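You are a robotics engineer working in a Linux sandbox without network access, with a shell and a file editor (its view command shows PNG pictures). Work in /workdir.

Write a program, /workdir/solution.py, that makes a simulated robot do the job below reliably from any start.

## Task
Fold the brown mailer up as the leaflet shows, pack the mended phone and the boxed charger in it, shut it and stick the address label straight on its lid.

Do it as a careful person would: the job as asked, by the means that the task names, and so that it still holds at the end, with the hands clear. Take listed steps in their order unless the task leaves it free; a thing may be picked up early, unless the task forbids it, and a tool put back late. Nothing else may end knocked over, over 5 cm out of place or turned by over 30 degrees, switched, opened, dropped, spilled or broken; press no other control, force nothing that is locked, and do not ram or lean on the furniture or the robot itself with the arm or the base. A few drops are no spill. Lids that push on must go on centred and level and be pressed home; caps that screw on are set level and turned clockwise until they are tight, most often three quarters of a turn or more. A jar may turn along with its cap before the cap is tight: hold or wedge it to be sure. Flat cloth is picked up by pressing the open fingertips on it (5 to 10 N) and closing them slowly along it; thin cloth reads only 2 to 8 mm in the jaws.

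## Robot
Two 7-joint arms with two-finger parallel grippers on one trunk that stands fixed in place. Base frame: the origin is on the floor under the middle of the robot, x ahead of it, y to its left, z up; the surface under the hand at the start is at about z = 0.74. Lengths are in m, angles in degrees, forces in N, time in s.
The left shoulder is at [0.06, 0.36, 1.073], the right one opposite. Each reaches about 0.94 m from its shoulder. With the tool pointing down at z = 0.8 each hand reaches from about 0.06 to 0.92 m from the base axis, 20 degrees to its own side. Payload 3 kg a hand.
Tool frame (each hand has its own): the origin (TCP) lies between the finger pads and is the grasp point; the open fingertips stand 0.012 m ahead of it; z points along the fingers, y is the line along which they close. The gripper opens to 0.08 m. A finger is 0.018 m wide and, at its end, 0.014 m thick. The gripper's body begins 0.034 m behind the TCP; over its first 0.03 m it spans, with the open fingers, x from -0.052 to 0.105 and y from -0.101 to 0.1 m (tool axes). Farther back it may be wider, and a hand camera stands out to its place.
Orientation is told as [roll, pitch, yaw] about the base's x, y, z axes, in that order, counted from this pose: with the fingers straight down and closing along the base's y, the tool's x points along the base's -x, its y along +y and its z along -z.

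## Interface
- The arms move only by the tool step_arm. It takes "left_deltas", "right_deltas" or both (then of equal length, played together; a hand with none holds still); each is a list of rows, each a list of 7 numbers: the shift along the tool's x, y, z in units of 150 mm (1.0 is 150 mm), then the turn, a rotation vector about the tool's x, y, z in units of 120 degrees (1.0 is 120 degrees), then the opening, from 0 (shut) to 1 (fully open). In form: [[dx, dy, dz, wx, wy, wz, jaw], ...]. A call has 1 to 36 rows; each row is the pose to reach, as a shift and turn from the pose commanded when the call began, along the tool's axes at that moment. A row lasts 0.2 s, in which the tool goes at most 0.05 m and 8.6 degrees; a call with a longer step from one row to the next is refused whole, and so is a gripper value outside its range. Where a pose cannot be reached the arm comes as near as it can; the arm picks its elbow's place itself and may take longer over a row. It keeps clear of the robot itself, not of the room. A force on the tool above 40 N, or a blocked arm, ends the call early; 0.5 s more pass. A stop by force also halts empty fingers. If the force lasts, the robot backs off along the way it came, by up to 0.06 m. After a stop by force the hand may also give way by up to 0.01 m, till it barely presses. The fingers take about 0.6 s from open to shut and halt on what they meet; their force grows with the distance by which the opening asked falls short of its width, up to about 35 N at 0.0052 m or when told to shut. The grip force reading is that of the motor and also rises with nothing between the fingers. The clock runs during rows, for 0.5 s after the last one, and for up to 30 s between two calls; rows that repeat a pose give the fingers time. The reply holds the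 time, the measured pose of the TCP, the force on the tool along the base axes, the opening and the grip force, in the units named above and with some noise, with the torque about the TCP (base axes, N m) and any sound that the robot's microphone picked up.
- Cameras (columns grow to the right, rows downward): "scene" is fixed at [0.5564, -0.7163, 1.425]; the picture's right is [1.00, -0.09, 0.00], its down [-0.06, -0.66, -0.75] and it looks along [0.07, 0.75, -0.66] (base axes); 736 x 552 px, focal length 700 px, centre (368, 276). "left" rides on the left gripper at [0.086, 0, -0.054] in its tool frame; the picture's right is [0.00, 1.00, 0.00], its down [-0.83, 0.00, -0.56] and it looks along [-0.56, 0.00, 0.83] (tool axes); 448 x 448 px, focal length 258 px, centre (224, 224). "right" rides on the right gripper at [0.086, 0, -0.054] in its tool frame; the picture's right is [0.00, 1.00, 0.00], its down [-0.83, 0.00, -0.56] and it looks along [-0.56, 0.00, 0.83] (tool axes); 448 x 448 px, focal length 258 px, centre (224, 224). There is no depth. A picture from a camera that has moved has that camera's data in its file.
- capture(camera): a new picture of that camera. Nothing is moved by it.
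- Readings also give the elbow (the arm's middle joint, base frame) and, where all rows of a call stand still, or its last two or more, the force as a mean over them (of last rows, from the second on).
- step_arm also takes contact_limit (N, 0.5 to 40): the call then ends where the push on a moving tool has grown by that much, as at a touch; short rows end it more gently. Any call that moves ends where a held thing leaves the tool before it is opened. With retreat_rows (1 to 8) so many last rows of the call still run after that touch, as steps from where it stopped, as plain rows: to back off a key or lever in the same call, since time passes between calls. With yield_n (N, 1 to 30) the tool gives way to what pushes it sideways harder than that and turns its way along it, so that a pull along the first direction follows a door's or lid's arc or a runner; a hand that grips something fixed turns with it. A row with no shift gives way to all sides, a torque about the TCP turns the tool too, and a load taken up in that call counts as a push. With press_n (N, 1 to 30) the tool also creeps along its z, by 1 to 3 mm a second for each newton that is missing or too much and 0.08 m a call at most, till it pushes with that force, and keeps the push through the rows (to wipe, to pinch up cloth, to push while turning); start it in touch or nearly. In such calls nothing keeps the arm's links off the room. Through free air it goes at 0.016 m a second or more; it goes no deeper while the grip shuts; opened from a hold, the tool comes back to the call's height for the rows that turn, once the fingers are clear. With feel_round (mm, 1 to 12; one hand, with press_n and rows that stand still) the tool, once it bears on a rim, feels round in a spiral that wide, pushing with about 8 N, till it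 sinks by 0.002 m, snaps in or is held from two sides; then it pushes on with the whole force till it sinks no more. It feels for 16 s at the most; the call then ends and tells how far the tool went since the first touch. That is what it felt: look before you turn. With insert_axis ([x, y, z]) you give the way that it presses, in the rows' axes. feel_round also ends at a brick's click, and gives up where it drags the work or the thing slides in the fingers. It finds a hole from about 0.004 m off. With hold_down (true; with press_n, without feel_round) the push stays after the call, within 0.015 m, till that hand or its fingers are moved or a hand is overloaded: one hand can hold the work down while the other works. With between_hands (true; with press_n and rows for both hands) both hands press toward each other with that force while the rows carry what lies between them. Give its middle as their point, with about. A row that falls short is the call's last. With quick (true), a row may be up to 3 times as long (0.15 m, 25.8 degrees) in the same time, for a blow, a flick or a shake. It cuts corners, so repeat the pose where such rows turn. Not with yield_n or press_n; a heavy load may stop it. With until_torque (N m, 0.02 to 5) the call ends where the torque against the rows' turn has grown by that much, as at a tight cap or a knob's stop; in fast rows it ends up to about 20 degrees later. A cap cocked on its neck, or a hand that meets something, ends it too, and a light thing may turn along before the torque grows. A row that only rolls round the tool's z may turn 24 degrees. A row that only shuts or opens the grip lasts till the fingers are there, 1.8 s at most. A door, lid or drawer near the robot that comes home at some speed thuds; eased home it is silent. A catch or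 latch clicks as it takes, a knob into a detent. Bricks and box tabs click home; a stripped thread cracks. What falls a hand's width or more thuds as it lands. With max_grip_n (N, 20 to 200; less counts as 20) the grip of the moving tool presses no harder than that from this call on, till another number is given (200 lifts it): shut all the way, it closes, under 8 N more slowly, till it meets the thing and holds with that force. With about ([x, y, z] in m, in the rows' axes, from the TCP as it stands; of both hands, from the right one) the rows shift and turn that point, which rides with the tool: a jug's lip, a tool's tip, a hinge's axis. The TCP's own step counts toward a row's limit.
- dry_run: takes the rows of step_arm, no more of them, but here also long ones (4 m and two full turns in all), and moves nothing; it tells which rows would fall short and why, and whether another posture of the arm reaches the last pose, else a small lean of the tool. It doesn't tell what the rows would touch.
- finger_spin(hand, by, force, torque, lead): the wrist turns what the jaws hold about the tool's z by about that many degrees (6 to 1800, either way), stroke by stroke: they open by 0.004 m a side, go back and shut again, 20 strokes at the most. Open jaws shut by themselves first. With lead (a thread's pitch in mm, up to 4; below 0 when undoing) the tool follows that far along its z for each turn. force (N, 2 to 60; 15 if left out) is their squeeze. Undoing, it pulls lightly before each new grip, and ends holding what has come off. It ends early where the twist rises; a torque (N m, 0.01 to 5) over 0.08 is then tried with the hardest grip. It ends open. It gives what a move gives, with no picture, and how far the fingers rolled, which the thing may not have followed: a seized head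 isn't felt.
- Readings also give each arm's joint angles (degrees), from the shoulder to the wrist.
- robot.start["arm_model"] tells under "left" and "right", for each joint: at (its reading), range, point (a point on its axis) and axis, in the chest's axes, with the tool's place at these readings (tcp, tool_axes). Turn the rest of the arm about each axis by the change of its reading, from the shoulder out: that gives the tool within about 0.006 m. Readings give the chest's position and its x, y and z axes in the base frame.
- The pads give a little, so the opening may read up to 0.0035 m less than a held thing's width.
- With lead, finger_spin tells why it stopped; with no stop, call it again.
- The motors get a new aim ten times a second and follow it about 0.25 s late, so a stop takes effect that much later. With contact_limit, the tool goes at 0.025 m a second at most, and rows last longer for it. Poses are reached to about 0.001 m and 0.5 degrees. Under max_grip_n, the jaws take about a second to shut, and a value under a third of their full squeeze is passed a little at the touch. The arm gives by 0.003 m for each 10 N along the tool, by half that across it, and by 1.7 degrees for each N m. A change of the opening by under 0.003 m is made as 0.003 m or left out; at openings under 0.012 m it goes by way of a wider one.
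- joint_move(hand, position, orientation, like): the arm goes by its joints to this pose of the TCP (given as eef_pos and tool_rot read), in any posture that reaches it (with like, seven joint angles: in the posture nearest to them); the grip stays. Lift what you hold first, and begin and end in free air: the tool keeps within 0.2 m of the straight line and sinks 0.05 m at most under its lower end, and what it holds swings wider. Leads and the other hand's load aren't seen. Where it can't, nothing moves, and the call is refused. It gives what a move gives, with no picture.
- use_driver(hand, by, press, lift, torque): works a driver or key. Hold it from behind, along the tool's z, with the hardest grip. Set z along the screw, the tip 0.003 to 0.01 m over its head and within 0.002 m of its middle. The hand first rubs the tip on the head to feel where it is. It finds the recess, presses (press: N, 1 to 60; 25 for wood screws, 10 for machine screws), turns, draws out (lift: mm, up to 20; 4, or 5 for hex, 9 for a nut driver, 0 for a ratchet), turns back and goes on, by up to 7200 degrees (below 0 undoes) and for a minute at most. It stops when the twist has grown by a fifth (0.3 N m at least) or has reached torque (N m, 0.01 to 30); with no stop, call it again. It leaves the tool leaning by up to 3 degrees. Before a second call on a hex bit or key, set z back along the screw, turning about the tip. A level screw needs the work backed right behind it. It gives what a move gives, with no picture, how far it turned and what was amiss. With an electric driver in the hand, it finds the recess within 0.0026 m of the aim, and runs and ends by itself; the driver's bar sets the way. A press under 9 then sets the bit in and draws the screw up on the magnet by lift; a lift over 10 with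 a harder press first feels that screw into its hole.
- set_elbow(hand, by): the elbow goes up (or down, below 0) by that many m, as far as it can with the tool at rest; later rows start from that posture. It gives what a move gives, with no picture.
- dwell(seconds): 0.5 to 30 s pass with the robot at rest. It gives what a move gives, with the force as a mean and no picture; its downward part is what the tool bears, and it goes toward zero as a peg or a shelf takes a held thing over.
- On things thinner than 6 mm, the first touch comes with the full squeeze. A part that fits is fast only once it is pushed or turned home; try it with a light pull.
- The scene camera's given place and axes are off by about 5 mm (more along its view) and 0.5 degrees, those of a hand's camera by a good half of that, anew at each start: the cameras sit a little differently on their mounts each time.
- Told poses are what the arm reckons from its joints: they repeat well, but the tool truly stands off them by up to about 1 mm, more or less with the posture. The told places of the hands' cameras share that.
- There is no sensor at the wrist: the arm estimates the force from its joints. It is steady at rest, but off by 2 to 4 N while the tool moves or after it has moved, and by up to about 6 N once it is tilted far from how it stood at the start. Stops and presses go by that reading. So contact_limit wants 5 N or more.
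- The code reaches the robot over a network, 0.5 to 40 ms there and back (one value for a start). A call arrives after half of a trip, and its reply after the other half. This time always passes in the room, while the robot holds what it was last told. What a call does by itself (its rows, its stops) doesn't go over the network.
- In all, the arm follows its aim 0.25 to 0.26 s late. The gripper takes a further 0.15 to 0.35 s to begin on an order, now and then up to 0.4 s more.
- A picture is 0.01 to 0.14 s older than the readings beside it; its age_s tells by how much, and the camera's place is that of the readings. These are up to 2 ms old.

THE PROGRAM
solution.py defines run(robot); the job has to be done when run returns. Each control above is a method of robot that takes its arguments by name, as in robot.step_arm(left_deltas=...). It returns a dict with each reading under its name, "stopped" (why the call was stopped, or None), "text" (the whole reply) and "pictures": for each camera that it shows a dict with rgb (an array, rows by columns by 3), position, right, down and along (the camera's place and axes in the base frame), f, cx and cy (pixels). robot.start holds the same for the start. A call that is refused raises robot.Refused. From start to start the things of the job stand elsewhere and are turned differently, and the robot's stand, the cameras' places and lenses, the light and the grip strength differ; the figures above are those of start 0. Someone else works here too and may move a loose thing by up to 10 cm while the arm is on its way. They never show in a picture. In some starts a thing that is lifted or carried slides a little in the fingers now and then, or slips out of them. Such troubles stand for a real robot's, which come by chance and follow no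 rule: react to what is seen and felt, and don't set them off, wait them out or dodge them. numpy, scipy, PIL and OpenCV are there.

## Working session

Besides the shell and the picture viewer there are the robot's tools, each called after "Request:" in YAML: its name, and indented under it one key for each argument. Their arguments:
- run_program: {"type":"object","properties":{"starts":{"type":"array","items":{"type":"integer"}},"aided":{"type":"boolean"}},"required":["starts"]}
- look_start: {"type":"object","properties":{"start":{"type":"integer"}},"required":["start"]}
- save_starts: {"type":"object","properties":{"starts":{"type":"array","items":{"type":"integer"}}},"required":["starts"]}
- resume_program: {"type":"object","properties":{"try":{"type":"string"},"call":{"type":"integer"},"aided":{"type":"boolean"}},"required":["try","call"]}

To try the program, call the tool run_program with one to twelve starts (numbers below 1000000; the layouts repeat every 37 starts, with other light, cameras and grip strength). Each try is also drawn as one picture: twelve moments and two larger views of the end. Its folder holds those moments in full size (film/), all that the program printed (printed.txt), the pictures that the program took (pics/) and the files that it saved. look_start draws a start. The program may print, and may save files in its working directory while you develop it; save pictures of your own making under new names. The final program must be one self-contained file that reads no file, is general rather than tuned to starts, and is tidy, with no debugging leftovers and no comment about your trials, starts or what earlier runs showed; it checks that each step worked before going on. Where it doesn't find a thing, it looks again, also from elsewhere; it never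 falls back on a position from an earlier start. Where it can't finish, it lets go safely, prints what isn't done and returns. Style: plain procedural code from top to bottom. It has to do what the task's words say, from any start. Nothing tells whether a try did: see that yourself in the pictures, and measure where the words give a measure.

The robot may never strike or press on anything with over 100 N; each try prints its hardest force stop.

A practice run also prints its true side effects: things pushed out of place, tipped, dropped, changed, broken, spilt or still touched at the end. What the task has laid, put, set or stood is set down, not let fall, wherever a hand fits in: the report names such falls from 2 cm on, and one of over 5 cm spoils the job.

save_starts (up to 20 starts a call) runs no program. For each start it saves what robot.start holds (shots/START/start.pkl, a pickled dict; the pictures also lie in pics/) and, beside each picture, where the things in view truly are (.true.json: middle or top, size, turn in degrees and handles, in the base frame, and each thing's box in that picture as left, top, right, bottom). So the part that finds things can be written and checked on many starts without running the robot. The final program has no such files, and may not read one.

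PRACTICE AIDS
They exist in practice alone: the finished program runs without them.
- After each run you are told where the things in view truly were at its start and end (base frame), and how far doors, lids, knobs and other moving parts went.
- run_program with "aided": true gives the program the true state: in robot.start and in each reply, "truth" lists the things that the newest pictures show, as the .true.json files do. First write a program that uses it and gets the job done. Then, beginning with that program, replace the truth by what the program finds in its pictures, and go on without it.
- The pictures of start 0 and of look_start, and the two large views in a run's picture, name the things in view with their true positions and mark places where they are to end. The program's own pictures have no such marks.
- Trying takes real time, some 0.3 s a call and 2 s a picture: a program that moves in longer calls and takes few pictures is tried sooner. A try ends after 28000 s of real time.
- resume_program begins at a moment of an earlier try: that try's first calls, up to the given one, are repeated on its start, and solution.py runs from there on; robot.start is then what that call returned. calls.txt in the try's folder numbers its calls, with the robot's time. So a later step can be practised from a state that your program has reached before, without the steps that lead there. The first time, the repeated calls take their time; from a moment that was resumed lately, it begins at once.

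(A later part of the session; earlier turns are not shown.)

```bash
cd /workdir; cat src/a_base.py src/b_motion.py
```

```text
"""Fold the mailer, pack the phone and the charger, shut the lid and stick the label on it.

Lengths are in mm and angles in degrees. The mailer's frame has its origin on the table under the
middle of the base, X along the base to the right, Y towards the lid and Z up.
"""
import itertools
import re

import cv2
import numpy as np
from scipy.spatial.transform import Rotation

LEFT, RIGHT = -1, 1
NAME = {LEFT: 'left', RIGHT: 'right'}
DOWN = np.diag([-1., 1., -1.])
STAY = (None, None, None)
TABLE = 740.

robot = None
reading = {}    # the newest readings
aim = {}        # hand: place, rotation and opening that it was last told
mount = {}      # hand: shift and turn by which its camera sits off the told place
frame = {}      # origin and axes of the mailer
bend = {}       # panel: angle at its crease
locked = set()  # panels that can no longer move
unsure = set()  # panels that have been handled since they were last measured
places_of = {}  # name of a thing: its pose where it was last seen
room = {}       # the free space on the table, and the pose in which the mailer is folded
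pinch = {}      # how the label sits in the fingers


class Trouble(Exception):
    """A step did not work."""


# ---------------------------------------------------------------- geometry

def vec(*values):
    return np.array(values, float)


def sin(degrees):
    return np.sin(np.radians(degrees))


def cos(degrees):
    return np.cos(np.radians(degrees))


def wrap(degrees, period=360):
    return (degrees + period / 2) % period - period / 2


def turn(axis, degrees):
    return cv2.Rodrigues(vec(*axis) * np.radians(degrees))[0]


def spin(degrees):
    return turn((0, 0, 1), degrees)


def block(*spans):
    return vec(*itertools.product(*spans))


def patch(xs, ys, z=0, step=12):
    """Points spread over a level rectangle."""
    return block(*[np.linspace(*span, 2 + int(abs(span[1] - span[0]) / step)) for span in (xs, ys)], [z])


def border(width, length, z=0, step=12):
    points = patch((-width / 2, width / 2), (-length / 2, length / 2), z, step)
    return points[(abs(points[:, 0]) == width / 2) | (abs(points[:, 1]) == length / 2)]


def placed(points, pose):
    """Points of a thing in the base frame, the thing standing on the table at (x, y, yaw)."""
    return np.asarray(points, float) @ spin(pose[2]).T + vec(pose[0], pose[1], TABLE)


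def set_frame(pose):
    frame.update(pose=vec(*pose), origin=vec(pose[0], pose[1], TABLE), axes=spin(pose[2]))


def world(point):
    return frame['origin'] + frame['axes'] @ np.asarray(point, float)


def local(point):
    return (point - frame['origin']) @ frame['axes']


def both_halves(half):
    return half + [(-x, y) for x, y in half[::-1]]


# panel: the panel that it hangs on, and its outline, which ends with the crease
PANELS = {'base': (None, both_halves([(-91, 51.5), (-91, -51.5)])),
          'front wall': ('base', both_halves([(-87.5, -51.5), (-87.5, -109.5)])),
          'back wall': ('base', both_halves([(87.5, 51.5), (87.5, 109.4)])),
          'lid': ('back wall', both_halves([(79.5, 109.4), (79.5, 209.1)])),
          'tuck': ('lid', both_halves([(74.5, 209.1), (74.5, 239), (68.6, 253), (54.5, 259)]))}
for half in NAME:
    for panel, parent, outline in (
            ('front ear', 'front wall', [(87.5, -107), (110, -106), (135, -90), (135, -54), (87.5, -54)]),
            ('back ear', 'back wall', [(87.5, 54), (135, 54), (135, 90), (110, 106), (87.5, 107)]),
            ('outer wall', 'base', [(91, -52), (149, -52), (149, 52), (91, 52)]),
            ('wall top', ('outer wall', half), [(149, -48), (155.6, -48), (155.6, 48), (149, 48)]),
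            ('inner wall', ('wall top', half), [(155.6, -48), (211.5, -45.5), (211.5, 45.5), (155.6, 48)]),
            ('wing', 'lid', [(79.5, 111), (100, 120), (117, 138), (128, 153), (128, 183), (79.5, 202)])):
        PANELS[panel, half] = parent, [(half * x, y) for x, y in outline[::half]]


def mailer_solids(angles):
    """Corners of each panel, 3 mm thick, in the mailer's frame."""
    motions, solids = {None: (np.eye(3), np.zeros(3))}, []
    for panel, (parent, outline) in PANELS.items():
        rotation, shift = motions[parent]
        pivot, axis = vec(*outline[0], 1.5), vec(*outline[0], 0) - vec(*outline[-1], 0)
        fold = turn(axis / np.linalg.norm(axis), angles.get(panel, 0))
        rotation, shift = motions[panel] = rotation @ fold, shift + rotation @ (pivot - fold @ pivot)
        solids.append(vec(*[(x, y, z) for z in (0, 3) for x, y in outline]) @ rotation.T + shift)
    return solids


# ---------------------------------------------------------------- moving the hands

def measured(hand):
    rotation = Rotation.from_euler('xyz', reading[NAME[hand] + '_tool_rot'], degrees=True).as_matrix() @ DOWN
    return vec(*reading[NAME[hand] + '_eef_pos']) * 1000, rotation


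def gap(hand):
    return reading[NAME[hand] + '_finger_gap'] * 1000


def check(condition, complaint):
    if not condition:
        raise Trouble(complaint)


def rows_along(hand, way, step, swing):
    """Poses from the present aim through the waypoints (place, rotation, opening; None keeps one)."""
    place, rotation, opening = aim[hand]
    rows = []
    for point in way:
        to, to_rotation, opening = [old if new is None else new for old, new in zip((place, rotation, opening), point)]
        axis = Rotation.from_matrix(rotation.T @ to_rotation).as_rotvec(degrees=True)
        count = max(1, int(np.ceil(max(np.linalg.norm(to - place) / step, np.linalg.norm(axis) / swing) - 1e-6)))
        rows += [(place + share * (to - place), rotation @ turn(axis, share), opening) for share in np.arange(1, count + 1) / count]
        place, rotation = to, to_rotation
    return rows


def go(hand, *way, step=40., swing=8., **options):
    """Move a hand through waypoints. Tells whether a touch that was asked for ended the move."""
    rows, pressing = rows_along(hand, way, step, swing), 'press_n' in options
    while rows:
        place, rotation, _ = aim[hand]
        batch, rows = rows[:36], rows[36:]
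        deltas = [np.r_[rotation.T @ (to - place) / 150, Rotation.from_matrix(rotation.T @ to_rotation).as_rotvec(degrees=True) / 120,
                        np.clip(opening / 80, 0, 1)].tolist() for to, to_rotation, opening in batch]
        reading.update(robot.step_arm(**{NAME[hand] + '_deltas': deltas}, **options))
        stopped = reading['stopped'] or ('a pose is out of reach' if 'out of reach' in reading['text'] else '')
        aim[hand] = (*measured(hand), batch[-1][2]) if stopped or pressing else batch[-1]
        released = re.search(r'row (\d+).*held thing left', stopped)
        if released and (pressing or aim[hand][2] > 0):
            rows = [] if pressing else rows_along(hand, batch[int(released[1]) - 1:] + rows, step, swing)
        elif stopped:
            check('as much as was asked' in stopped, stopped)
            return True
    return False


def at(side, point, camera, lean=(0, 0), finger=(0, 0), opening=0, back=0):
    """Hand pose that puts a point of the fingertips at a point of the mailer's frame.

    All is told for the right side and mirrored for the left. camera: bearing of the hand's camera;
    lean: how far the wrist leans from upright, and its bearing; finger: the tip's point (tool x, y);
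    back: how far the hand is drawn back along its fingers.
    """
    mirror = np.diag([side, 1., 1.])
    rotation = turn((-sin(lean[1]), cos(lean[1]), 0), lean[0]) @ spin(camera - 180) @ DOWN
    place = vec(*point) - rotation @ vec(*finger, 12 + back)
    return world(mirror @ place), frame['axes'] @ mirror @ rotation @ np.diag([1., side, 1.]), opening


def raised(pose, by):
    return pose[0] + vec(0, 0, by), pose[1], pose[2]


def jaws(hand, opening):
    go(hand, (None, None, opening), STAY)


def let_go(hand, opening=40):
    jaws(hand, opening)
    go(hand, raised(aim[hand], 50))


def touch_down(hand, depth, limit=6):
    """Lower the hand slowly till it meets something, and tell how far it went."""
    start = aim[hand][0][2]
    check(go(hand, raised(aim[hand], -depth), step=1., contact_limit=limit), 'the hand met nothing')
    return start - aim[hand][0][2]


def downward(hand):
    return (aim[hand][1].T @ vec(0, 0, -1)).tolist()


def hold_down(hand, newtons):
    go(hand, *[STAY] * 5, press_n=newtons, hold_down=True, insert_axis=downward(hand))


def outward(hand, bearing):
    """A bearing of the base frame as a hand sees it: 0 is to its own side, -90 is towards the robot."""
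    return wrap(hand * bearing + 90)


def cross(hand, place, rotation):
    """Swing the arm to a pose in free air, its elbow out and away from the other arm. Tells whether it could."""
    camera = outward(hand, np.degrees(np.arctan2(rotation[1, 0], rotation[0, 0])))
    posture = [-70, 55, 75, 140, -80, 60, float(np.clip(-35 - camera, -200, 110))]
    angles = Rotation.from_matrix(rotation @ DOWN).as_euler('xyz', degrees=True)
    try:
        reading.update(robot.joint_move(hand=NAME[hand], position=(place / 1000).tolist(), orientation=angles.tolist(), like=posture))
    except robot.Refused:
        return False
    aim[hand] = (*measured(hand), aim[hand][2])
    check(not reading['stopped'], reading['stopped'])
    return True


def rise(hand, height):
    if aim[hand][0][2] < TABLE + height - 15:
        go(hand, *[raised(aim[hand], by) for by in (4, 12, TABLE + height - aim[hand][0][2])])
        aim[hand] = (*measured(hand), aim[hand][2])


def innermost_first():
    return sorted(NAME, key=lambda hand: -hand * aim[hand][0][1])


def travel(hand, pose, height=160):
    """Rise, cross over at a safe height above the table, and sink to the pose."""
    rise(hand, height)
    drop = max(0, TABLE + height - pose[0][2])
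    above = raised(pose, drop)
    if cross(hand, *above[:2]) and not drop and abs(aim[hand][2] - pose[2]) < 1:
        return
    go(hand, above, STAY, *[raised(pose, by) for by in (30, 16, 7, 2) if by < drop], pose)
```

```bash
cd /workdir; cat src/c_vision.py src/d_find.py
```

```text
# ---------------------------------------------------------------- pictures

def robot_solids():
    """Rough shapes of both hands and forearms in the base frame."""
    solids = []
    for hand in NAME:
        place, rotation = measured(hand)
        parts = [block((-32, 32), (-103, 103), (-36, -100)), block((-54, 0), (-20, 20), (-40, -80))]
        for side in NAME:
            inner = gap(hand) / 2
            parts.append(np.r_[block((-10, 10), side * (inner + vec(-1, 15)), (13, -7)),
                               block((-11, 11), side * (inner + vec(4, 26)), (-23, -36))])
        parts += [block((20, 110), (-20, 20), (-40, -100)), block((-60, 60), (-60, 90), (-100, -260))]
        solids += [part @ rotation.T + place for part in parts]
        bulk = block(*[(-70, 70)] * 3)
        solids.append(np.r_[bulk + place - 210 * rotation[:, 2], bulk + vec(*reading[NAME[hand] + '_elbow']) * 1000])
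    return solids


def project(view, points, offset=None):
    """Pixels of points; offset is the camera's place on its mount, if not the known one."""
    offset = mount[view['hand']] if offset is None else offset
    seen = ((points - view['position']) @ view['axes'] - offset[:3]) @ turn(offset[3:], 1)
    return view['centre'] + view['f'] * seen[..., :2] / np.maximum(seen[..., 2:], 10)


def cover(view, outlines):
    mask = np.zeros(view['logs'].shape[:2], np.uint8)
    for pixels in outlines:
        cv2.fillConvexPoly(mask, cv2.convexHull(np.int32(pixels * 16)), 1, shift=4)
    return mask


def sample(image, pixels, outside=0):
    spots = np.float32(pixels).reshape(-1, pixels.shape[-2], 2)
    values = [cv2.remap(image, spots[row:row + 30000], None, cv2.INTER_LINEAR, borderValue=outside)
              for row in range(0, len(spots), 30000)]
    return np.concatenate(values).reshape(pixels.shape[:-1] + image.shape[2:])


def make_view(hand, picture):
    view = dict(hand=hand, position=vec(*picture['position']) * 1000, f=picture['f'],
                centre=vec(picture['cx'], picture['cy']) - .5,
                axes=np.column_stack([picture['right'], picture['down'], picture['along']]),
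                logs=np.log(cv2.GaussianBlur(np.float32(picture['rgb']), (0, 0), .8) + 6))
    solids = robot_solids()
    own = solids[:4] if hand == LEFT else solids[7:11]
    other = solids[7:] if hand == LEFT else solids[:7]
    ahead = [solid for solid in own + other if ((solid - view['position']) @ view['axes'][:, 2] > 10).any()]
    view['hidden'] = cv2.dilate(cover(view, [project(view, solid) for solid in ahead]), np.ones((13, 13), np.uint8))
    return view


def look(hand):
    return make_view(hand, robot.capture(camera=NAME[hand])['pictures'][NAME[hand]])


BROWN, GREEN, BLUE = (1, -.3, -.7), (-1, 1.3, -.3), (-.7, -.3, 1)
BRIGHT, DARK = (0, 0, 1), (-.5, 0, 0)


def tint(view, colour):
    """How strongly each pixel has a colour. Ratios of the channels keep shadows out of it."""
    return view['logs'] @ np.float32(colour)


def edge_offsets(view, image, outlines, reach):
    """Find the picture's edges near the rim of a set of convex outlines.

    Gives for each sampled point of the rim: the two corners that it lies between, its share of the
    way, the outward normal, how far out the edge lies and how strong it is.
    """
    pixels, mask = np.concatenate(outlines), cover(view, outlines)
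    points, first = [], 0
    for outline in outlines:
        hull = first + cv2.convexHull(np.float32(outline), returnPoints=False).ravel()
        for a, b in zip(hull, np.roll(hull, -1)):
            length = min(np.linalg.norm(pixels[b] - pixels[a]), 600)
            points += [(a, b, step / length) for step in np.arange(3, length - 2, 4)]
        first += len(outline)
    a, b, share = vec(*points).reshape(-1, 3).T
    a, b = a.astype(int), b.astype(int)
    along = pixels[b] - pixels[a]
    normal = along[:, ::-1] * (1, -1) / np.linalg.norm(along, axis=1, keepdims=True)
    steps = np.arange(-reach - 2, reach + 2.1, .5)
    lines = (pixels[a] + share[:, None] * along)[:, None] + steps[:, None] * normal[:, None]
    keep = ~sample(mask, lines[:, (steps >= 2) & (steps <= 5)]).any(1) & ~sample(view['hidden'], lines, 1).any(1)
    profile = sample(image, lines)[keep]
    drop = (profile[:, :-6] + profile[:, 1:-5] + profile[:, 2:-4] - profile[:, 4:-2] - profile[:, 5:-1] - profile[:, 6:]) / 3
    best = np.argmax(drop[:, 1:-1] * (1 - .5 * (steps[4:-4] / reach) ** 2), 1) + 1
    before, peak, after = (drop[np.arange(len(best)), best + shift] for shift in (-1, 0, 1))
    offset = steps[best + 3] + np.clip(.25 * (after - before) / np.maximum(2 * peak - before - after, 1e-6), -.5, .5)
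    return a[keep], b[keep], share[keep], normal[keep], offset, peak


def fit(views, colour, outlines_of, guess, spread, reaches=(10, 7, 5, 3, 3, 3)):
    """Adjust a model's values till its outline lies on the edges of the things of that colour.

    outlines_of(values) gives the outlines in each view. Tells the values and the share of the rim that was found.
    """
    values, images = vec(*guess), [tint(view, colour) for view in views]
    for reach in reaches:
        outlines = outlines_of(values)
        nudged = [outlines_of(values + nudge) for nudge in np.eye(len(values)) * .05]
        slopes, offsets, strengths = [], [], []
        for index, view in enumerate(views):
            a, b, share, normal, offset, strength = edge_offsets(view, images[index], outlines[index], reach)
            moves = (np.stack([np.concatenate(other[index]) for other in nudged]) - np.concatenate(outlines[index])) / .05
            slopes.append(((moves[:, a] + share[:, None] * (moves[:, b] - moves[:, a])) * normal).sum(2).T)
            offsets.append(offset)
            strengths.append(strength)
        slopes, offsets, strengths = map(np.concatenate, (slopes, offsets, strengths))
        if len(offsets) < 12:
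            return values, 0.
        trust, step = np.clip(strengths / .05 - .5, 0, 1), np.zeros(len(values))
        for _ in range(6):
            weights = .25 * trust / (1 + ((offsets - slopes @ step) / (reach / 4)) ** 2) ** 2
            step = np.linalg.solve(slopes.T * weights @ slopes + np.diag(1 / vec(*spread) ** 2),
                                   slopes.T @ (weights * offsets) + (guess - values) / vec(*spread) ** 2)
        values += step
    return values, np.mean((trust > .3) & (abs(offsets - slopes @ step) < 1.5))


def search(views, marks, around, span, step, yaws):
    """The pose near a place at which a thing's marks show best, and how well they show.

    Each mark is (points of the thing, colour, weight). Points that no view shows count as nothing.
    """
    layers = []
    for points, colour, weight in marks:
        images = [tint(view, colour) for view in views]
        layers.append([np.dstack([np.clip(image - np.percentile(image[view['hidden'] == 0], 35), 0, .5), image * 0 + 1])
                       * np.float32(1 - view['hidden'])[..., None] for view, image in zip(views, images)])
    for _ in range(2):
        places = block(*[middle + np.arange(-(reach // step), reach // step + 1) * step for middle, reach in zip(around, span)], [0])
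        scores = np.zeros((len(yaws), len(places)))
        for (points, _, weight), images in zip(marks, layers):
            for index, yaw in enumerate(yaws):
                spots = places[:, None] + placed(points, (0, 0, yaw))
                sums = sum(sample(image, project(view, spots)) for view, image in zip(views, images))
                scores[index] += weight * (sums[..., 0] / np.maximum(sums[..., 1], 1)).mean(1)
        yaw, place = np.unravel_index(scores.argmax(), scores.shape)
        pose = vec(*places[place, :2], yaws[yaw])
        around, span, step = pose, (1.5 * step, 1.5 * step), step / 4
        yaws = pose[2] + (yaws[1] - yaws[0]) * np.linspace(-1, 1, 9)
    return pose, scores.max()


def best_cover(views, colour, solids_of, values, expected):
    """Of some values of a model, the one at which its solids cover the colour in the views best."""
    scores = -abs(values - expected) / 20
    for view in views:
        def covered(value):
            return cover(view, [project(view, solid) for solid in solids_of(value)])
        image, clear, mask = tint(view, colour), view['hidden'] == 0, covered(expected)
        ring = cv2.dilate(mask, np.ones((31, 31), np.uint8)) - mask
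        if (mask * clear).any() and (ring * clear).any():
            inside, outside = np.percentile(image[clear & (mask > 0)], 35), np.median(image[clear & (ring > 0)])
            image = np.clip(image - (inside + outside) / 2, -.1, .1) * clear
            scores += [(image * covered(value)).sum() for value in values]
    return float(values[scores.argmax()])


# ---------------------------------------------------------------- finding things

PHONE = dict(name='phone', size=(49, 116, 17), bite=8, colour=GREEN, least=.2,
             marks=[(border(42, 106, 17), GREEN, 1), (border(84, 150), GREEN, -.5), (border(84, 150), BLUE, -1)])
CHARGER = dict(name='charger', size=(52, 74, 19), bite=7, colour=BLUE, least=.52,
               marks=[(patch((-21, 21), (20, 33), 19), BLUE, 1), (patch((-21, 21), (-32, 10), 19), BLUE, .7),
                      (border(44, 66, 19), BRIGHT, .4), (border(80, 102), BLUE, -1), (border(80, 102), BRIGHT, -.3)])
LABEL = dict(name='label', size=(58, 76, 0), colour=BRIGHT, least=.72,
             marks=[(border(52, 70), BRIGHT, 1), (patch((-50, 50), (46, 96), 0, 20), DARK, .5),
                    (block((-50, -36, 36, 50), (2, 15, 30), [0]), DARK, .5)], floor=75)
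STUCK_LABEL = dict(name='label', size=(58, 76, 0), colour=BRIGHT, least=.3, floor=62,
                   marks=[(border(52, 70), BRIGHT, 1), (border(68, 86), BROWN, 1), (border(52, 70), BROWN, -1)])
MAT = dict(name='mat', least=.1, marks=[(border(158, 278, 12, 25), BLUE, 1), (border(194, 314, 0, 25), BLUE, -1)])
BENCH = (600, 0), (290, 540)


def body(thing, pose):
    width, length, height = thing['size']
    return placed(block((-width / 2, width / 2), (-length / 2, length / 2), vec(0, height) + thing.get('floor', 0)), pose)


def find(views, thing, around, span):
    """Pose of a thing that lies within a span of a place, or None."""
    marks = [(points + (0, 0, thing.get('floor', 0)), colour, weight) for points, colour, weight in thing['marks']]
    pose, score = search(views, marks, around, span, 8, np.arange(0, 360, 15))
    if score < thing['least']:
        return None
    if 'size' not in thing:
        return pose
    return fit(views, thing['colour'], lambda values: [[project(view, body(thing, values))] for view in views],
               pose, (4, 4, 4), (4, 3, 3))[0]


def search_mailer(views, around, span, yaws):
    rng = np.random.default_rng(0)
    corners = [solid[rng.integers(len(solid), size=(int(np.ptp(solid, axis=0).sum() / 14), 3))] for solid in mailer_solids(bend)]
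    points = np.concatenate(corners).mean(1)
    return search(views, [(points, BROWN, 1)], around, span, 16, yaws)[0]


def calibrate(views):
    """Find the flat mailer and, from the several views of it, how the cameras sit on their mounts."""
    def outlines(values):
        solids = [placed(solid, values) for solid in mailer_solids(bend)]
        return [[project(view, solid, values[3:9] if view['hand'] == LEFT else values[9:]) for solid in solids] for view in views]
    values, found = fit(views, BROWN, outlines, np.r_[frame['pose'], np.zeros(12)], [30, 30, 10] + [3, 3, 3, .35, .35, .35] * 2)
    if found > .7:
        set_frame(values[:3])
        mount.update({LEFT: values[3:9], RIGHT: values[9:]})
    return found > .7


def fit_mailer(views, pose, angles):
    """The share of the mailer's rim that the views show, its pose and the angles of its panels."""
    loose = [panel for panel in angles if panel not in locked]
    def outlines(values):
        solids = [placed(solid, values) for solid in mailer_solids({**angles, **dict(zip(loose, values[3:]))})]
        return [[project(view, solid) for solid in solids] for view in views]
    values, found = fit(views, BROWN, outlines, [*pose, *map(angles.get, loose)], [10, 10, 5] + [5] * len(loose))
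    return found, values[:3], {**angles, **dict(zip(loose, values[3:]))}


def search_bend(views, pose, angles, panel):
    def solids(angle):
        return [placed(solid, pose) for solid in mailer_solids({**angles, panel: angle})]
    lowest = -110 if panel == 'lid' else -45 if panel[0] == 'front ear' else 0
    return best_cover(views, BROWN, solids, np.arange(lowest, 131, 5), angles.get(panel, 0))


def measure_mailer(views):
    """Bring the mailer's frame and angles up to date. Tells whether the views showed it well."""
    def starting_from(pose, angles):
        if unsure:
            pose = fit_mailer(views, pose, angles)[1]
            for panel in filter(unsure.__contains__, PANELS):
                angles = {**angles, panel: search_bend(views, pose, angles, panel)}
        return fit_mailer(views, pose, angles)
    pose = frame['pose']
    results = [starting_from(pose, bend)]
    if results[0][0] < .7:
        results.append(starting_from(search_mailer(views, pose, (128, 128), pose[2] + np.arange(-50, 51, 10)), bend))
        if 'back wall' in bend and 'back wall' not in locked:
            results += [starting_from(pose, {**bend, 'base': tipped, 'back wall': tipped}) for tipped in (20, 30, 40, 50)]
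    found, pose, angles = max(results, key=lambda result: result[0])
    if found > .55:
        set_frame(pose)
        bend.update(angles)
        unsure.clear()
    return found > .55


# ---------------------------------------------------------------- room on the table

CELL, CORNER = 4, vec(200, -640)
GRID = np.dstack(np.meshgrid(CORNER[0] + CELL * np.arange(210), CORNER[1] + CELL * np.arange(320), [TABLE], indexing='ij'))


def shade(solids):
    """The cells of the table under some convex solids."""
    mask = np.zeros(GRID.shape[:2], np.uint8)
    for solid in solids:
        cv2.fillConvexPoly(mask, cv2.convexHull(np.int32((solid[:, 1::-1] - CORNER[::-1]) / CELL * 16)), 1, shift=4)
    return mask


def distance_from(mask):
    """For each cell, how far it lies outside of the masked ones."""
    return CELL * (cv2.distanceTransform(1 - mask, cv2.DIST_L2, 5) - cv2.distanceTransform(mask, cv2.DIST_L2, 5))


def crowding(distances, points, places, yaw, margin):
    """For each place of a thing, how badly its points intrude on the margin round obstacles."""
    spots = np.asarray(places, float)[:, None, :2] + placed(points, (0, 0, yaw))[:, :2]
    return (np.maximum(margin - sample(distances, (spots - CORNER)[..., ::-1] / CELL, -99), 0) ** 2).sum(1)


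def map_table(views, mat):
    """Note the table's front edge, and the cells taken by the mat, the feeder and the stands at the back."""
    feeder = placed(block((-62, 62), (-18, 106), (0, 75)), places_of['label'])
    low = [] if mat is None else [placed(block((-85, 85), (-145, 145), (0, 14)), mat)]
    known = [feeder, *low, *[body(thing, places_of[thing['name']]) for thing in (PHONE, CHARGER, LABEL)]]
    known += [placed(solid, frame['pose']) for solid in mailer_solids(bend)]
    lines = seen = rim = 0
    for view in views:
        pixels = project(view, GRID)
        unclear = view['hidden'] | cv2.dilate(cover(view, [project(view, solid) for solid in known]), np.ones((13, 13), np.uint8))
        clear = sample(unclear, pixels, 1) == 0
        sharp = abs(cv2.GaussianBlur(view['logs'], (0, 0), 1) - cv2.GaussianBlur(view['logs'], (0, 0), 2.5)).max(2)
        lines += clear * cv2.dilate(np.uint8(sample(sharp, pixels) > .03), np.ones((3, 3), np.uint8))
        seen += clear
        brown = sample(tint(view, BROWN), pixels)
        rim += (clear * np.clip(2 * brown - np.roll(brown, 3, 0) - np.roll(brown, -3, 0), -.2, .2)).sum(1)
    edge = rim[:100].argmax()
    lines[:edge + 80] = 0
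    _, labels, stats, _ = cv2.connectedComponentsWithStats(np.uint8(lines > seen / 2))
    stands = np.uint8((labels > 0) & (stats[:, 2:4].max(1) > 10)[labels])
    room.update(edge=GRID[edge, 0, 0] - 6, tall=np.maximum.accumulate(stands) | shade([feeder]), low=shade(low))


def rims(*rectangles):
    """Points on the rims of rectangles (left, right, front, back)."""
    return np.concatenate([border(x1 - x0, y1 - y0, 0, 20) + ((x0 + x1) / 2, (y0 + y1) / 2, 0) for x0, x1, y0, y1 in rectangles])


# what the flat mailer and the hands sweep while it is folded: near the table, and below the feeder's top
LOW_SWEEP = [(-242, 242, -56, 56), (-140, 140, -145, -56), (-172, 172, 56, 107), (-128, 128, 107, 190), (-75, 75, 190, 252)]
HIGH_SWEEP = [(-264, 264, -160, 120), (264, 344, -20, 20), (-344, -264, -75, -35), (-215, 215, 120, 205)]
PIVOT = vec(0, 45, 0)


def plan_work_pose():
    """Where the mailer, with its front to the robot, has room to be folded and is within easy reach."""
    floor, tall = distance_from(room['low'] | room['tall']), distance_from(room['tall'])
    places, options = block(np.arange(490, 700, 5), np.arange(-160, 161, 5)), []
    for yaw in range(-106, -73, 4):
        support = places[:, 0] + placed([(30, -138, 0)], (0, 0, yaw))[0, 0] - room['edge']
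        costs = (crowding(floor, rims(*LOW_SWEEP), places, yaw, 20) + crowding(tall, rims(*HIGH_SWEEP), places, yaw, 20)
                 + 30 * np.minimum(support, 0) ** 2 + (yaw + 90) ** 2 + (places[:, 0] - 490) / 2 + (places[:, 1] + 20) ** 2 / 100)
        options.append((costs.min(), *places[costs.argmin()], yaw))
    return vec(*min(options)[1:])


def first_ear_sweep(side, camera):
    """Where the hands come down to fold a back ear: near the table, and below the feeder's top."""
    reach = sorted((73 + 110 * sin(camera), 73 - 55 * sin(camera)))
    return [rims(*rectangles) * (side, 1, 1) for rectangles in (
        [(130, 175, 60, 86), (-245, -120, -48, 48)],
        [(-50, 260, 40, 106), (30, 180, *reach), (-245, -160, -22, 22), (-170, -90, -104, 104)])]


def overreach(hand, places):
    """How far places lie outside of the ring that a hand reaches with ease."""
    return np.maximum(abs(np.hypot(places[..., 0] - 60, places[..., 1] + 360 * hand) - 550) - 200, 0)


def plan_first_ear():
    """The hand, the back ear and the bearing of the hand's camera that suit the mailer as it lies."""
    floor, tall = distance_from(room['low'] | room['tall']), distance_from(room['tall'])
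    place, yaw, options = [frame['pose']], frame['pose'][2], []
    for hand, side, camera in itertools.product(NAME, NAME, (-90, 90)):
        low, high = first_ear_sweep(side, camera)
        ear, pinned = world((side * 150, 73, 0)), world((-side * 128, 0, 0))
        cost = crowding(floor, low, place, yaw, 8)[0] + crowding(tall, high, place, yaw, 12)[0]
        cost += 30 * sum(min(point[0] - room['edge'] - margin, 0) ** 2 for point, margin in ((ear, 5), (pinned, 33 * abs(sin(yaw - 90)))))
        cost += max(150 - hand * (pinned[1] - ear[1]), 0) ** 2 / 50 + abs(outward(hand, yaw + camera) + 30)
        cost += overreach(hand, ear) ** 2 + overreach(-hand, pinned) ** 2
        options.append((cost + 10 * (hand == LEFT), hand, side, camera))
    return min(options)[1:]


def slide_poses(start, goal):
    """Poses of the mailer on its way: first shifted, then turned about its middle."""
    begin, end, swing = placed(PIVOT, start), placed(PIVOT, goal), wrap(goal[2] - start[2])
    middle = end - vec(min(abs(swing) / 4, 15), 0, 0)
    way = [(begin + share * (middle - begin), start[2]) for share in np.linspace(0, 1, 5)]
    way += [(middle, start[2] + share * swing) for share in np.linspace(0, 1, 2 + int(abs(swing) / 10))[1:]] + [(end, start[2] + swing)]
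    return [vec(*(pivot - spin(yaw) @ PIVOT)[:2], yaw) for pivot, yaw in way]


def grip_bearing(yaw):
    """Bearing of the left hand's camera when it holds a thing across its width."""
    return wrap(yaw - 45, 180) + 135


def needed_cells():
    """The cells that must be clear of loose things for the mailer to be brought to its place and folded."""
    solids = [placed(solid, pose) for pose in slide_poses(frame['pose'], room['goal']) for solid in mailer_solids({})]
    solids += [placed(rims(rectangle), room['goal']) for rectangle in LOW_SWEEP]
    return shade(solids + [placed(block(plan_first_ear()[1] * vec(130, 175), (60, 86), [0]), frame['pose'])])


def from_finished_box():
    return distance_from(shade([placed(block((-110, 110), (-55, 170), [0]), room['goal'])]))


HAND = rims((-52, 104, -20, 20), (-28, 28, -100, 100))
FINGERS = rims((-9, 9, -48, 48))


def in_the_way(thing, margin):
    """Whether a thing lies where the mailer is moved or folded, or too near the finished box to be taken."""
    (width, length, _), pose = thing['size'], places_of[thing['name']]
    return (crowding(distance_from(needed_cells()), border(width, length), [pose], pose[2], margin)
            + crowding(from_finished_box(), HAND, [pose], grip_bearing(pose[2]), margin - 10))[0] > 0


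def plan_parking(thing):
    """A pose of the thing that is out of the way and where the left hand can take it again."""
    (width, length, _), pose = thing['size'], places_of[thing['name']]
    others = [body(other, places_of[other['name']]) for other in (PHONE, CHARGER) if other is not thing]
    taken = np.maximum.accumulate(room['low'], 1) | room['tall'] | shade(others)
    around, beside = distance_from(needed_cells()), distance_from(taken)
    above = np.minimum(distance_from(room['tall']), from_finished_box())
    outline, places, options = border(length, width, 0, 20), block(np.arange(330, 900, 6), np.arange(0, 460, 6)), []
    for bearing in range(50, 225, 10):
        swing = bearing - grip_bearing(pose[2])
        front = places[:, 0] + placed(outline, (0, 0, bearing))[:, 0].min() - room['edge']
        costs = (crowding(around, outline, places, bearing, 14) + 10 * crowding(around, outline, places, bearing, 4)
                 + 20 * crowding(beside, np.r_[outline, FINGERS], places, bearing, 6)
                 + crowding(above, HAND, places, bearing, 2) + 20 * np.minimum(front - 10, 0) ** 2 + overreach(LEFT, places) ** 2
                 + np.linalg.norm(places - pose[:2], axis=1) / 20 + abs(swing) / 20 - np.minimum(places[:, 1], 300) / 8)
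        options.append((costs.min(), *places[costs.argmin()], pose[2] + swing))
    return vec(*min(options)[1:])
```

```bash
cd /workdir; cat src/e_look.py src/h_run.py dev/over.py
```

```text
# ---------------------------------------------------------------- looking

def point_camera(hand, eye, target, bearing, height=160):
    """Bring a hand's camera to the eye, with the target above the open fingers; bearing: of the camera from the hand."""
    along = (target - eye) / np.linalg.norm(target - eye)
    right = np.cross(along, vec(cos(bearing), sin(bearing), 0))
    right /= np.linalg.norm(right)
    rotation = np.column_stack([np.cross(right, along), right, along]) @ turn((0, 1, 0), 20)
    travel(hand, (eye - rotation @ vec(86, 0, -54), rotation, aim[hand][2] if pinch else 80), height)


def overlook(hand, ahead=0, out=0):
    point_camera(hand, vec(590 + ahead, -(385 + out) * hand, 1190), vec(590 + ahead, -(305 + out) * hand, TABLE), -90 * hand, 240)


def overview(*shift):
    for hand in innermost_first():
        overlook(hand, *shift)
    return [look(hand) for hand in NAME]


def locate(*things):
    """Search the whole table for things, and give the views that were taken."""
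    views = overview(-50, 110)
    for shift in ((0, 0), (110, -50), (60, 60)):
        views += overview(*shift)
        found = {thing['name']: find(views, thing, *BENCH) for thing in things}
        places_of.update({name: pose for name, pose in found.items() if pose is not None})
        things = [thing for thing in things if found[thing['name']] is None]
        if not things:
            return views
    raise Trouble(f'the {things[0]["name"]} is nowhere to be seen')


def watch(hand, height=160, eye=(-90, 215, 340), target=(-15, 95, 20), bearing=-122):
    """Turn a hand's camera on the mailer from the hand's own side."""
    middle, side = world((0, 30, 0)), vec(1, -hand, 1)
    point_camera(hand, middle + side * eye, middle + side * target, hand * bearing, height)


def inspect(height=160):
    """Take both hands off the mailer and measure it."""
    for hand in NAME:
        rise(hand, height)
    for hand in innermost_first():
        watch(hand, height)
    if not measure_mailer([look(hand) for hand in NAME]):
        check(measure_mailer(overview()), 'the mailer is not seen')
        for hand in NAME:
            watch(hand)
        measure_mailer([look(hand) for hand in NAME])


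def verify(expected, within=15, height=160):
    """Check that panels have come to rest at about these angles."""
    bend.update(expected)
    unsure.update(expected)
    inspect(height)
    for panel, angle in expected.items():
        check(abs(bend[panel] - angle) < within, f'{panel} rests at {bend[panel]:.0f} degrees')


def confirm(hand):
    """Check with a watching hand that the mailer still lies where it did."""
    before = frame['pose']
    measure_mailer([look(hand)])
    moved = abs(frame['pose'] - before)
    check(np.all(moved < (8, 8, 5)), 'the mailer has moved')
    if moved.max() < 3:
        set_frame((before + frame['pose']) / 2)


def survey():
    """Find all things, calibrate the cameras on the flat mailer, and choose where to fold it."""
    mount.update({hand: np.zeros(6) for hand in NAME})
    views = overview()
    set_frame(search_mailer(views, (600, 0), (260, 360), np.arange(0, 360, 10)))
    set_frame(fit_mailer(views, frame['pose'], {})[1])
    for hand in NAME:
        watch(hand, eye=(-110, 130, 320), target=(0, 90, 0), bearing=-175)
        views.append(look(hand))
        watch(hand)
        views.append(look(hand))
    check(calibrate(views), 'the flat mailer is not seen')
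    wide = locate(PHONE, CHARGER, LABEL)
    map_table(views[2:] + wide, find(wide, MAT, *BENCH))
    room['goal'] = plan_work_pose()


# ---------------------------------------------------------------- the phone and the charger

def upright_grip(pose):
    return spin(grip_bearing(pose[2]) - 180) @ DOWN


def reaching_lean(pose):
    """The turn of the left hand, mostly about the line of its jaws, that brings a far thing within reach."""
    x, y, _ = (vec(*pose[:2], 0) - (60, 360, 0)) @ upright_grip(pose)
    distance = np.hypot(x, y)
    return turn(vec(-y, 10 * x, 0) * distance / (10 * x * x + y * y), max(distance - 775, 0) / 3.6)


def holding_thing(thing, pose, rotation, lift=0, opening=0):
    """The left hand's pose with its fingertips a little way down the sides of a thing."""
    return placed((0, 0, thing['size'][2] - thing['bite'] + lift), pose) - 12 * rotation[:, 2], rotation, opening


def check_hold(thing):
    check(abs(gap(LEFT) - thing['size'][0]) < 4, f'the {thing["name"]} is not in the fingers')


def take(thing):
    """Look at a thing from close by, and lift it across its width with the left hand. Tells how that hand leans."""
    name, opening = thing['name'], thing['size'][0] + 15
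    for _ in range(4):
        expected = places_of[name]
        lean = reaching_lean(expected)
        travel(LEFT, holding_thing(thing, expected, upright_grip(expected) @ lean, 70, 80), 200)
        pose = find([look(LEFT)], thing, expected, (40, 40))
        if pose is None:
            locate(thing)
            continue
        places_of[name] = pose
        swing = wrap(pose[2] - expected[2], 180)
        if np.linalg.norm(pose[:2] - expected[:2]) < 12 and abs(swing) < 10:
            break
    else:
        raise Trouble(f'the {name} is not where it seemed to be')
    grip = holding_thing(thing, pose, spin(swing) @ aim[LEFT][1], 0, opening)
    go(LEFT, raised(grip, 45), raised(grip, 22), STAY, STAY, step=20)
    check(not go(LEFT, grip, step=4, contact_limit=10), f'a finger met something beside the {name}')
    jaws(LEFT, 0)
    check_hold(thing)
    go(LEFT, raised(aim[LEFT], 30), step=15)
    check_hold(thing)
    places_of[name] = vec(*pose[:2], expected[2])
    return lean


def lower(thing, drop):
    """Lower the held thing by about that much till it rests. Tells how much sooner it did."""
    check_hold(thing)
    floor = aim[LEFT][0][2] - drop
    if not go(LEFT, raised(aim[LEFT], 14 - drop), step=4, contact_limit=10):
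        touch_down(LEFT, 22, 5)
    check_hold(thing)
    return aim[LEFT][0][2] - floor


def release(opening):
    jaws(LEFT, opening)
    go(LEFT, raised(aim[LEFT], 100), step=15)


def park(thing, lean):
    """Set the held thing down out of the mailer's way."""
    to = plan_parking(thing)
    place, rotation, _ = holding_thing(thing, to, upright_grip(to) @ lean, 30)
    middle = (aim[LEFT][0] + place) / 2
    go(LEFT, (middle, None, 0), (middle, rotation, 0), (place, rotation, 0), STAY, step=20)
    places_of[thing['name']] = to
    lower(thing, 30)
    release(thing['size'][0] + 12)


def clear_the_way(margin=-3):
    """Park the things that lie within a margin of the room that the mailer needs."""
    things = [thing for thing in (PHONE, CHARGER) if in_the_way(thing, margin)]
    if things:
        overlook(RIGHT)
        for thing in things:
            park(thing, take(thing))
        locate(PHONE, CHARGER)
        inspect()


def lies_in_box(thing, camera, floor):
    travel(LEFT, at(LEFT, (0, 0, 190), camera, opening=80), 200)
    pose = find([look(LEFT)], {**thing, 'floor': floor, 'least': thing['least'] * .7}, frame['pose'], (32, 32))
    return pose is not None and np.all(abs(local(body(thing, pose))[:, :2]) < (82, 51))


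def pack(thing, camera, floor, opening):
    """Carry a thing low over the table to the box and set it down on what lies that high in it."""
    name = thing['name']
    def holding(x, y, z):
        return at(LEFT, (x, y, z + thing['size'][2] - thing['bite']), camera)
    def note_place(x, y=0):
        places_of[name] = vec(*world((-x, y, 0))[:2], frame['pose'][2] + 90 + camera)
    overlook(RIGHT)
    if np.linalg.norm(places_of[name][:2] - frame['pose'][:2]) > 60 or not lies_in_box(thing, camera, floor):
        lean = take(thing)
        if lean[2, 2] < cos(2):
            park(thing, lean)
            take(thing)
        clear = -8 - 37 * cos(camera)
        beside = holding(215, clear, 30)
        go(LEFT, (beside[0], None, 0), beside, step=25)
        note_place(215, clear)
        check_hold(thing)
        confirm(RIGHT)
        note_place(0)
        way = [holding(185, clear, 74), holding(0, clear, 74), holding(0, 0, 74)]
        go(LEFT, *way, STAY, step=25)
        if lower(thing, 74 - floor) > 25:
            go(LEFT, *way[::-1], beside, step=25)
            note_place(215, clear)
            raise Trouble(f'the {name} does not go into the box')
        release(opening)
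        check(lies_in_box(thing, camera, floor), f'the {name} does not lie in the box')
    inspect(240)


# ---------------------------------------------------------------- the job

def withdraw():
    """Set down or let go of whatever the hands hold, and lift them gently off the work."""
    for hand in (RIGHT, LEFT):
        aim[hand] = (*measured(hand), aim[hand][2])
        try:
            if aim[hand][2] == 0 and gap(hand) > 40:
                go(hand, raised(aim[hand], TABLE + 18 - aim[hand][0][2]), step=5, contact_limit=5)
            if aim[hand][2] < gap(hand) - 1:
                jaws(hand, min(80, gap(hand) + (7 if gap(hand) > 40 else 15)))
            go(hand, raised(aim[hand], 45), step=4)
            rise(hand, 200)
        except Trouble as trouble:
            print(f'The {NAME[hand]} hand did not come clear: {trouble}')


def achieve(what, step, *arguments):
    """Do a step, and do it again from a fresh look if it goes wrong."""
    for attempt in range(6):
        try:
            if attempt and room:
                inspect(240)
            return step(*arguments)
        except Trouble as trouble:
            print(f'Could not {what}: {trouble}')
            withdraw()
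    raise Trouble(what)


def run(the_robot):
    global robot
    robot = the_robot
    reading.update(robot.start)
    for hand in NAME:
        aim[hand] = (*measured(hand), min(80, gap(hand)))
    steps = [('find the things', survey),
             ('make room', clear_the_way, 10),
             ('fold the first back ear', fold_first_ear),
             ('slide the mailer to its place', slide_mailer),
             ('fold the second back ear', fold_second_ear),
             ('lift the front wall', kink_front_wall),
             ('fold the front wall', fold_front_wall),
             ('fold the right front ear', fold_front_ear, RIGHT),
             ('fold the left front ear', fold_front_ear, LEFT),
             ('raise the back wall', raise_back_wall)]
    for side in (RIGHT, LEFT):
        steps += [(f'fold the {NAME[side]} inner wall', fold_inner_wall, side),
                  (f'raise the {NAME[side]} outer wall', raise_outer_wall, side),
                  (f'lock the {NAME[side]} side', lock_side, side)]
    steps += [('fold the left wing', fold_wing, LEFT),
              ('fold the right wing', fold_wing, RIGHT),
              ('crease the tuck flap', bend_lid_back),
              ('pack the charger', pack, CHARGER, -90, 3, 66),
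              ('pack the phone', pack, PHONE, 0, 22, 56),
              ('stand the lid up', stand_lid_up),
              ('shut the lid', shut_lid),
              ('stick the label on', stick_label),
              ('press the label down', press_label)]
    for index, step in enumerate(steps):
        try:
            achieve(*step)
        except Trouble:
            print('Not done:', ', '.join(what for what, *_ in steps[index:]))
            return
    print('The mailer is folded, packed, shut and labelled.')


# ======== practice overlay
import pickle, base64, zlib, time
np.set_printoptions(precision=1, suppress=True, linewidth=200)
import builtins
FULL = []
def print(*a):
    s = ' '.join(map(str, a)); FULL.append(s)
    if s.startswith('Not done'): s = s.split(',')[0]
    if OPT.get('quiet', 1) and (s[0].isdigit() or s.startswith(('  v', '  c', '  find', '  edge', '  REFUSED')) or 'click' in s): return
    builtins.print((f'[{STEP[0]}@{COUNT[0]}] ' if OPT.get('quiet', 1) else '') + s.split(' (the readings')[0][:150])
TRUTH = {}; LOG = []; CALLS = []; COUNT = [OPT.get('call', 0)]; STEP = [-1]; T0 = time.time()
class Counted:
    def __init__(s, r): s.r = r; s.start = r.start; s.Refused = r.Refused
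    def __getattr__(s, k):
        f = getattr(s.r, k)
        def g(**kw):
            COUNT[0] += 1
            try: out = f(**kw)
            except s.Refused as why: print('  REFUSED', k, kw.get('hand'), str(why)[:90]); raise
            for l in out.get('text', '').split('\n'):
                if 'heard' in l or 'out of reach' in l: print('  @%d' % COUNT[0], l[:170])
            if k != 'capture': CALLS.append((COUNT[0], k, {a: b for a, b in out.items() if a not in ('pictures', 'truth')}))
            if out.get('stopped') and 'as much as was asked' not in out['stopped'] and frame:
                for h in (NAME if 'held thing' not in out['stopped'] else ()):
                    print(f"  STOP@{COUNT[0]} {NAME[h][0]} tcp[{I(local(vec(*out[NAME[h] + '_eef_pos']) * 1000))}] F[{I(vec(*out[NAME[h] + '_wrist_force']) @ frame['axes'])}] q[{I(out[NAME[h] + '_joint angles'])}]")
                if OPT.get('strict') and 'held thing' not in out['stopped']:
                    for c in ('scene', 'left', 'right'): s.capture(camera=c)
            if k == 'capture':
                TRUTH.update({t['name']: t for t in out.get('truth') or []})
                LOG.append(dict(n=COUNT[0], step=STEP[0], cam=kw['camera'], truth=out.get('truth'), frame=frame.get('pose'), bend=dict(bend), locked=set(locked), mount=dict(mount), reading={a: b for a, b in reading.items() if a not in ('pictures', 'truth', 'arm_model', 'text')}))
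            return out
        return g
def tname(p): return 'brown mailer ' + {'tuck': 'tuck flap'}.get(p, p) if isinstance(p, str) else f"brown mailer {NAME[p[1]]} {p[0].replace('wing', 'lid wing')}"
def sname(p): return (p[0] + p.split()[-1][:2] if ' ' in p else p[:2]) if isinstance(p, str) else NAME[p[1]][0] + sname(p[0])
def tpose(n): t = TRUTH.get(n); return None if t is None else vec(t['centre'][0] * 1000, t['centre'][1] * 1000, t['yaw'])
def I(v): return ','.join(f'{x:.0f}' for x in v)
LAST = {}
_measure = measure_mailer
def measure_mailer(views):
    ok = _measure(views); t = tpose('brown mailer'); s = ''
    if t is not None:
        e = frame['pose'] - t; e[2] = wrap(e[2])
        if abs(e).max() > 1.3 or not ok: s += f' ERR{e.round(1)}' + ('' if ok else ' LOST')
        if TRUTH['brown mailer']['tilt'] > 1: s += f" tilt{TRUTH['brown mailer']['tilt']}"
    for p in PANELS:
        a = TRUTH.get(tname(p), {}).get('now')
        if a is None: continue
        if abs(a - bend.get(p, 0)) > 7: s += f' {sname(p)}={a:.0f}({bend.get(p, 0):.0f})'
        elif abs(a - LAST.get(p, 0)) > 4: s += f' {sname(p)}={a:.0f}'
        else: continue
        LAST[p] = a
    if s: print('  ' + ('c' if len(views) == 1 else 'v') + s)
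    TRUTH.clear(); return ok
_find = find
def find(views, thing, around, span):
    p = _find(views, thing, around, span); t = tpose({'phone': 'mended phone', 'charger': 'boxed charger', 'label': 'address label', 'mat': 'parts rest'}[thing['name']])
    if p is None: print('  NOT FOUND', thing['name'], t, round(SCORE[0], 2))
    elif t is not None:
        e = p - t; e[2] = wrap(e[2], 180)
        print('  find', thing['name'][:2], f'{SCORE[0]:.2f}', 'ERR%s' % e if abs(e).max() > (8 if thing is MAT else 2.5) else '')
    return p
def state(tag='', cams=('right', 'left')):
    TRUTH.clear()
    for c in cams: robot.capture(camera=c)
    t = tpose('brown mailer'); A = ' '.join(f"{sname(p)}={TRUTH[tname(p)]['now']:.1f}" for p in PANELS if tname(p) in TRUTH and sname(p) in OPT.get('show', '').split())
    F = ' '.join(f"{NAME[h][0].upper()}[{I(vec(*reading[NAME[h] + '_wrist_force']) @ frame['axes'])}]g{gap(h):.0f}" for h in NAME)
    if 'address label' in TRUTH and STEP[0] > 22: L = TRUTH['address label']; A += f" lab[{I(local(vec(*L['centre']) * 1000))}]{wrap(L['yaw'] - frame['pose'][2]):.0f}/{L['tilt']:.0f}"
    print('  v' if OPT.get('hush') else '   ', tag, A, '' if t is None else f"d={I(local(vec(*t[:2], 740))[:2])},{wrap(t[2] - frame['pose'][2]):.0f} t{TRUTH['brown mailer']['tilt']}", F); TRUTH.clear()
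_go = go
def go(hand, *way, **o):
    import inspect as ins
    try: return _go(hand, *way, **o)
    finally:
        fs = [f for f in ins.stack(0)[1:5] if f.function not in ('go', 'jaws')]
        if fs and fs[0].function in OPT.get('trace', '').split(): state(f'{fs[0].function[:7]}:{fs[0].lineno}', OPT.get('cams', ('right', 'left')))
_search = search; SCORE = [0]
def search(*a):
    r = _search(*a); SCORE[0] = r[1]; return r
_pinch = measure_pinch
def measure_pinch():
    _pinch(); t = TRUTH.get('address label'); p, R = measured(RIGHT); print('  v pinch', pinch, t and (vec(*t['centre']) * 1000 - p) @ R)
_onlid = label_on_lid
def label_on_lid():
    r = _onlid(); print('  v label', r); return r
SAVED = ('aim', 'mount', 'frame', 'bend', 'locked', 'places_of', 'room', 'unsure', 'pinch'); STATES = {}
_achieve = achieve
def achieve(what, step, *a):
    STEP[0] += 1
    if STEP[0] < OPT.get('first', 0) or STEP[0] in OPT.get('skip', ()): return
    if STEP[0] > OPT.get('last', 99): raise Trouble('end')
    if STEP[0] == OPT.get('first', 0) and 'state' in OPT:
        z = pickle.loads(zlib.decompress(base64.b64decode(OPT['state'])))
        for k in SAVED: globals()[k].clear(); globals()[k].update(z.get(k, ()))
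        reading.update(z['reading']); LAST.update(bend)
    STATES[STEP[0]] = COUNT[0], pickle.dumps({**{k: globals()[k] for k in SAVED}, 'reading': {a: b for a, b in reading.items() if a not in ('pictures', 'truth', 'arm_model')}})
    print(f'{STEP[0]}@{COUNT[0]} {what}')
    try: _achieve(what, step, *a)
    finally:
        pickle.dump((STATES, LOG, CALLS), open('log.pkl', 'wb'))
    if step is survey: print('  edge', room['edge'], 'goal', room['goal'], 'err', wrap(frame['pose'] - tpose('brown mailer')) if 'brown mailer' in TRUTH else '')
_withdraw = withdraw; FAILS = [0]
def withdraw():
    FAILS[0] += 1
    if FAILS[0] >= OPT.get('strict', 99):
        print('   T', ' '.join(f"{sname(p)}={t['now']:.0f}" for t in sum([robot.capture(camera=c).get('truth') or [] for c in ('scene',)], []) for p in PANELS if tname(p) == t['name'] and abs(t['now']) > 2))
        for c in ('left', 'right'): robot.capture(camera=c)
        raise Trouble('strict')
    _withdraw()
_run = run
def run(r):
    try: _run(Counted(r))
    finally: print(f'real {time.time() - T0:.0f} s'); open('full.txt', 'w').write('\n'.join(FULL))
```

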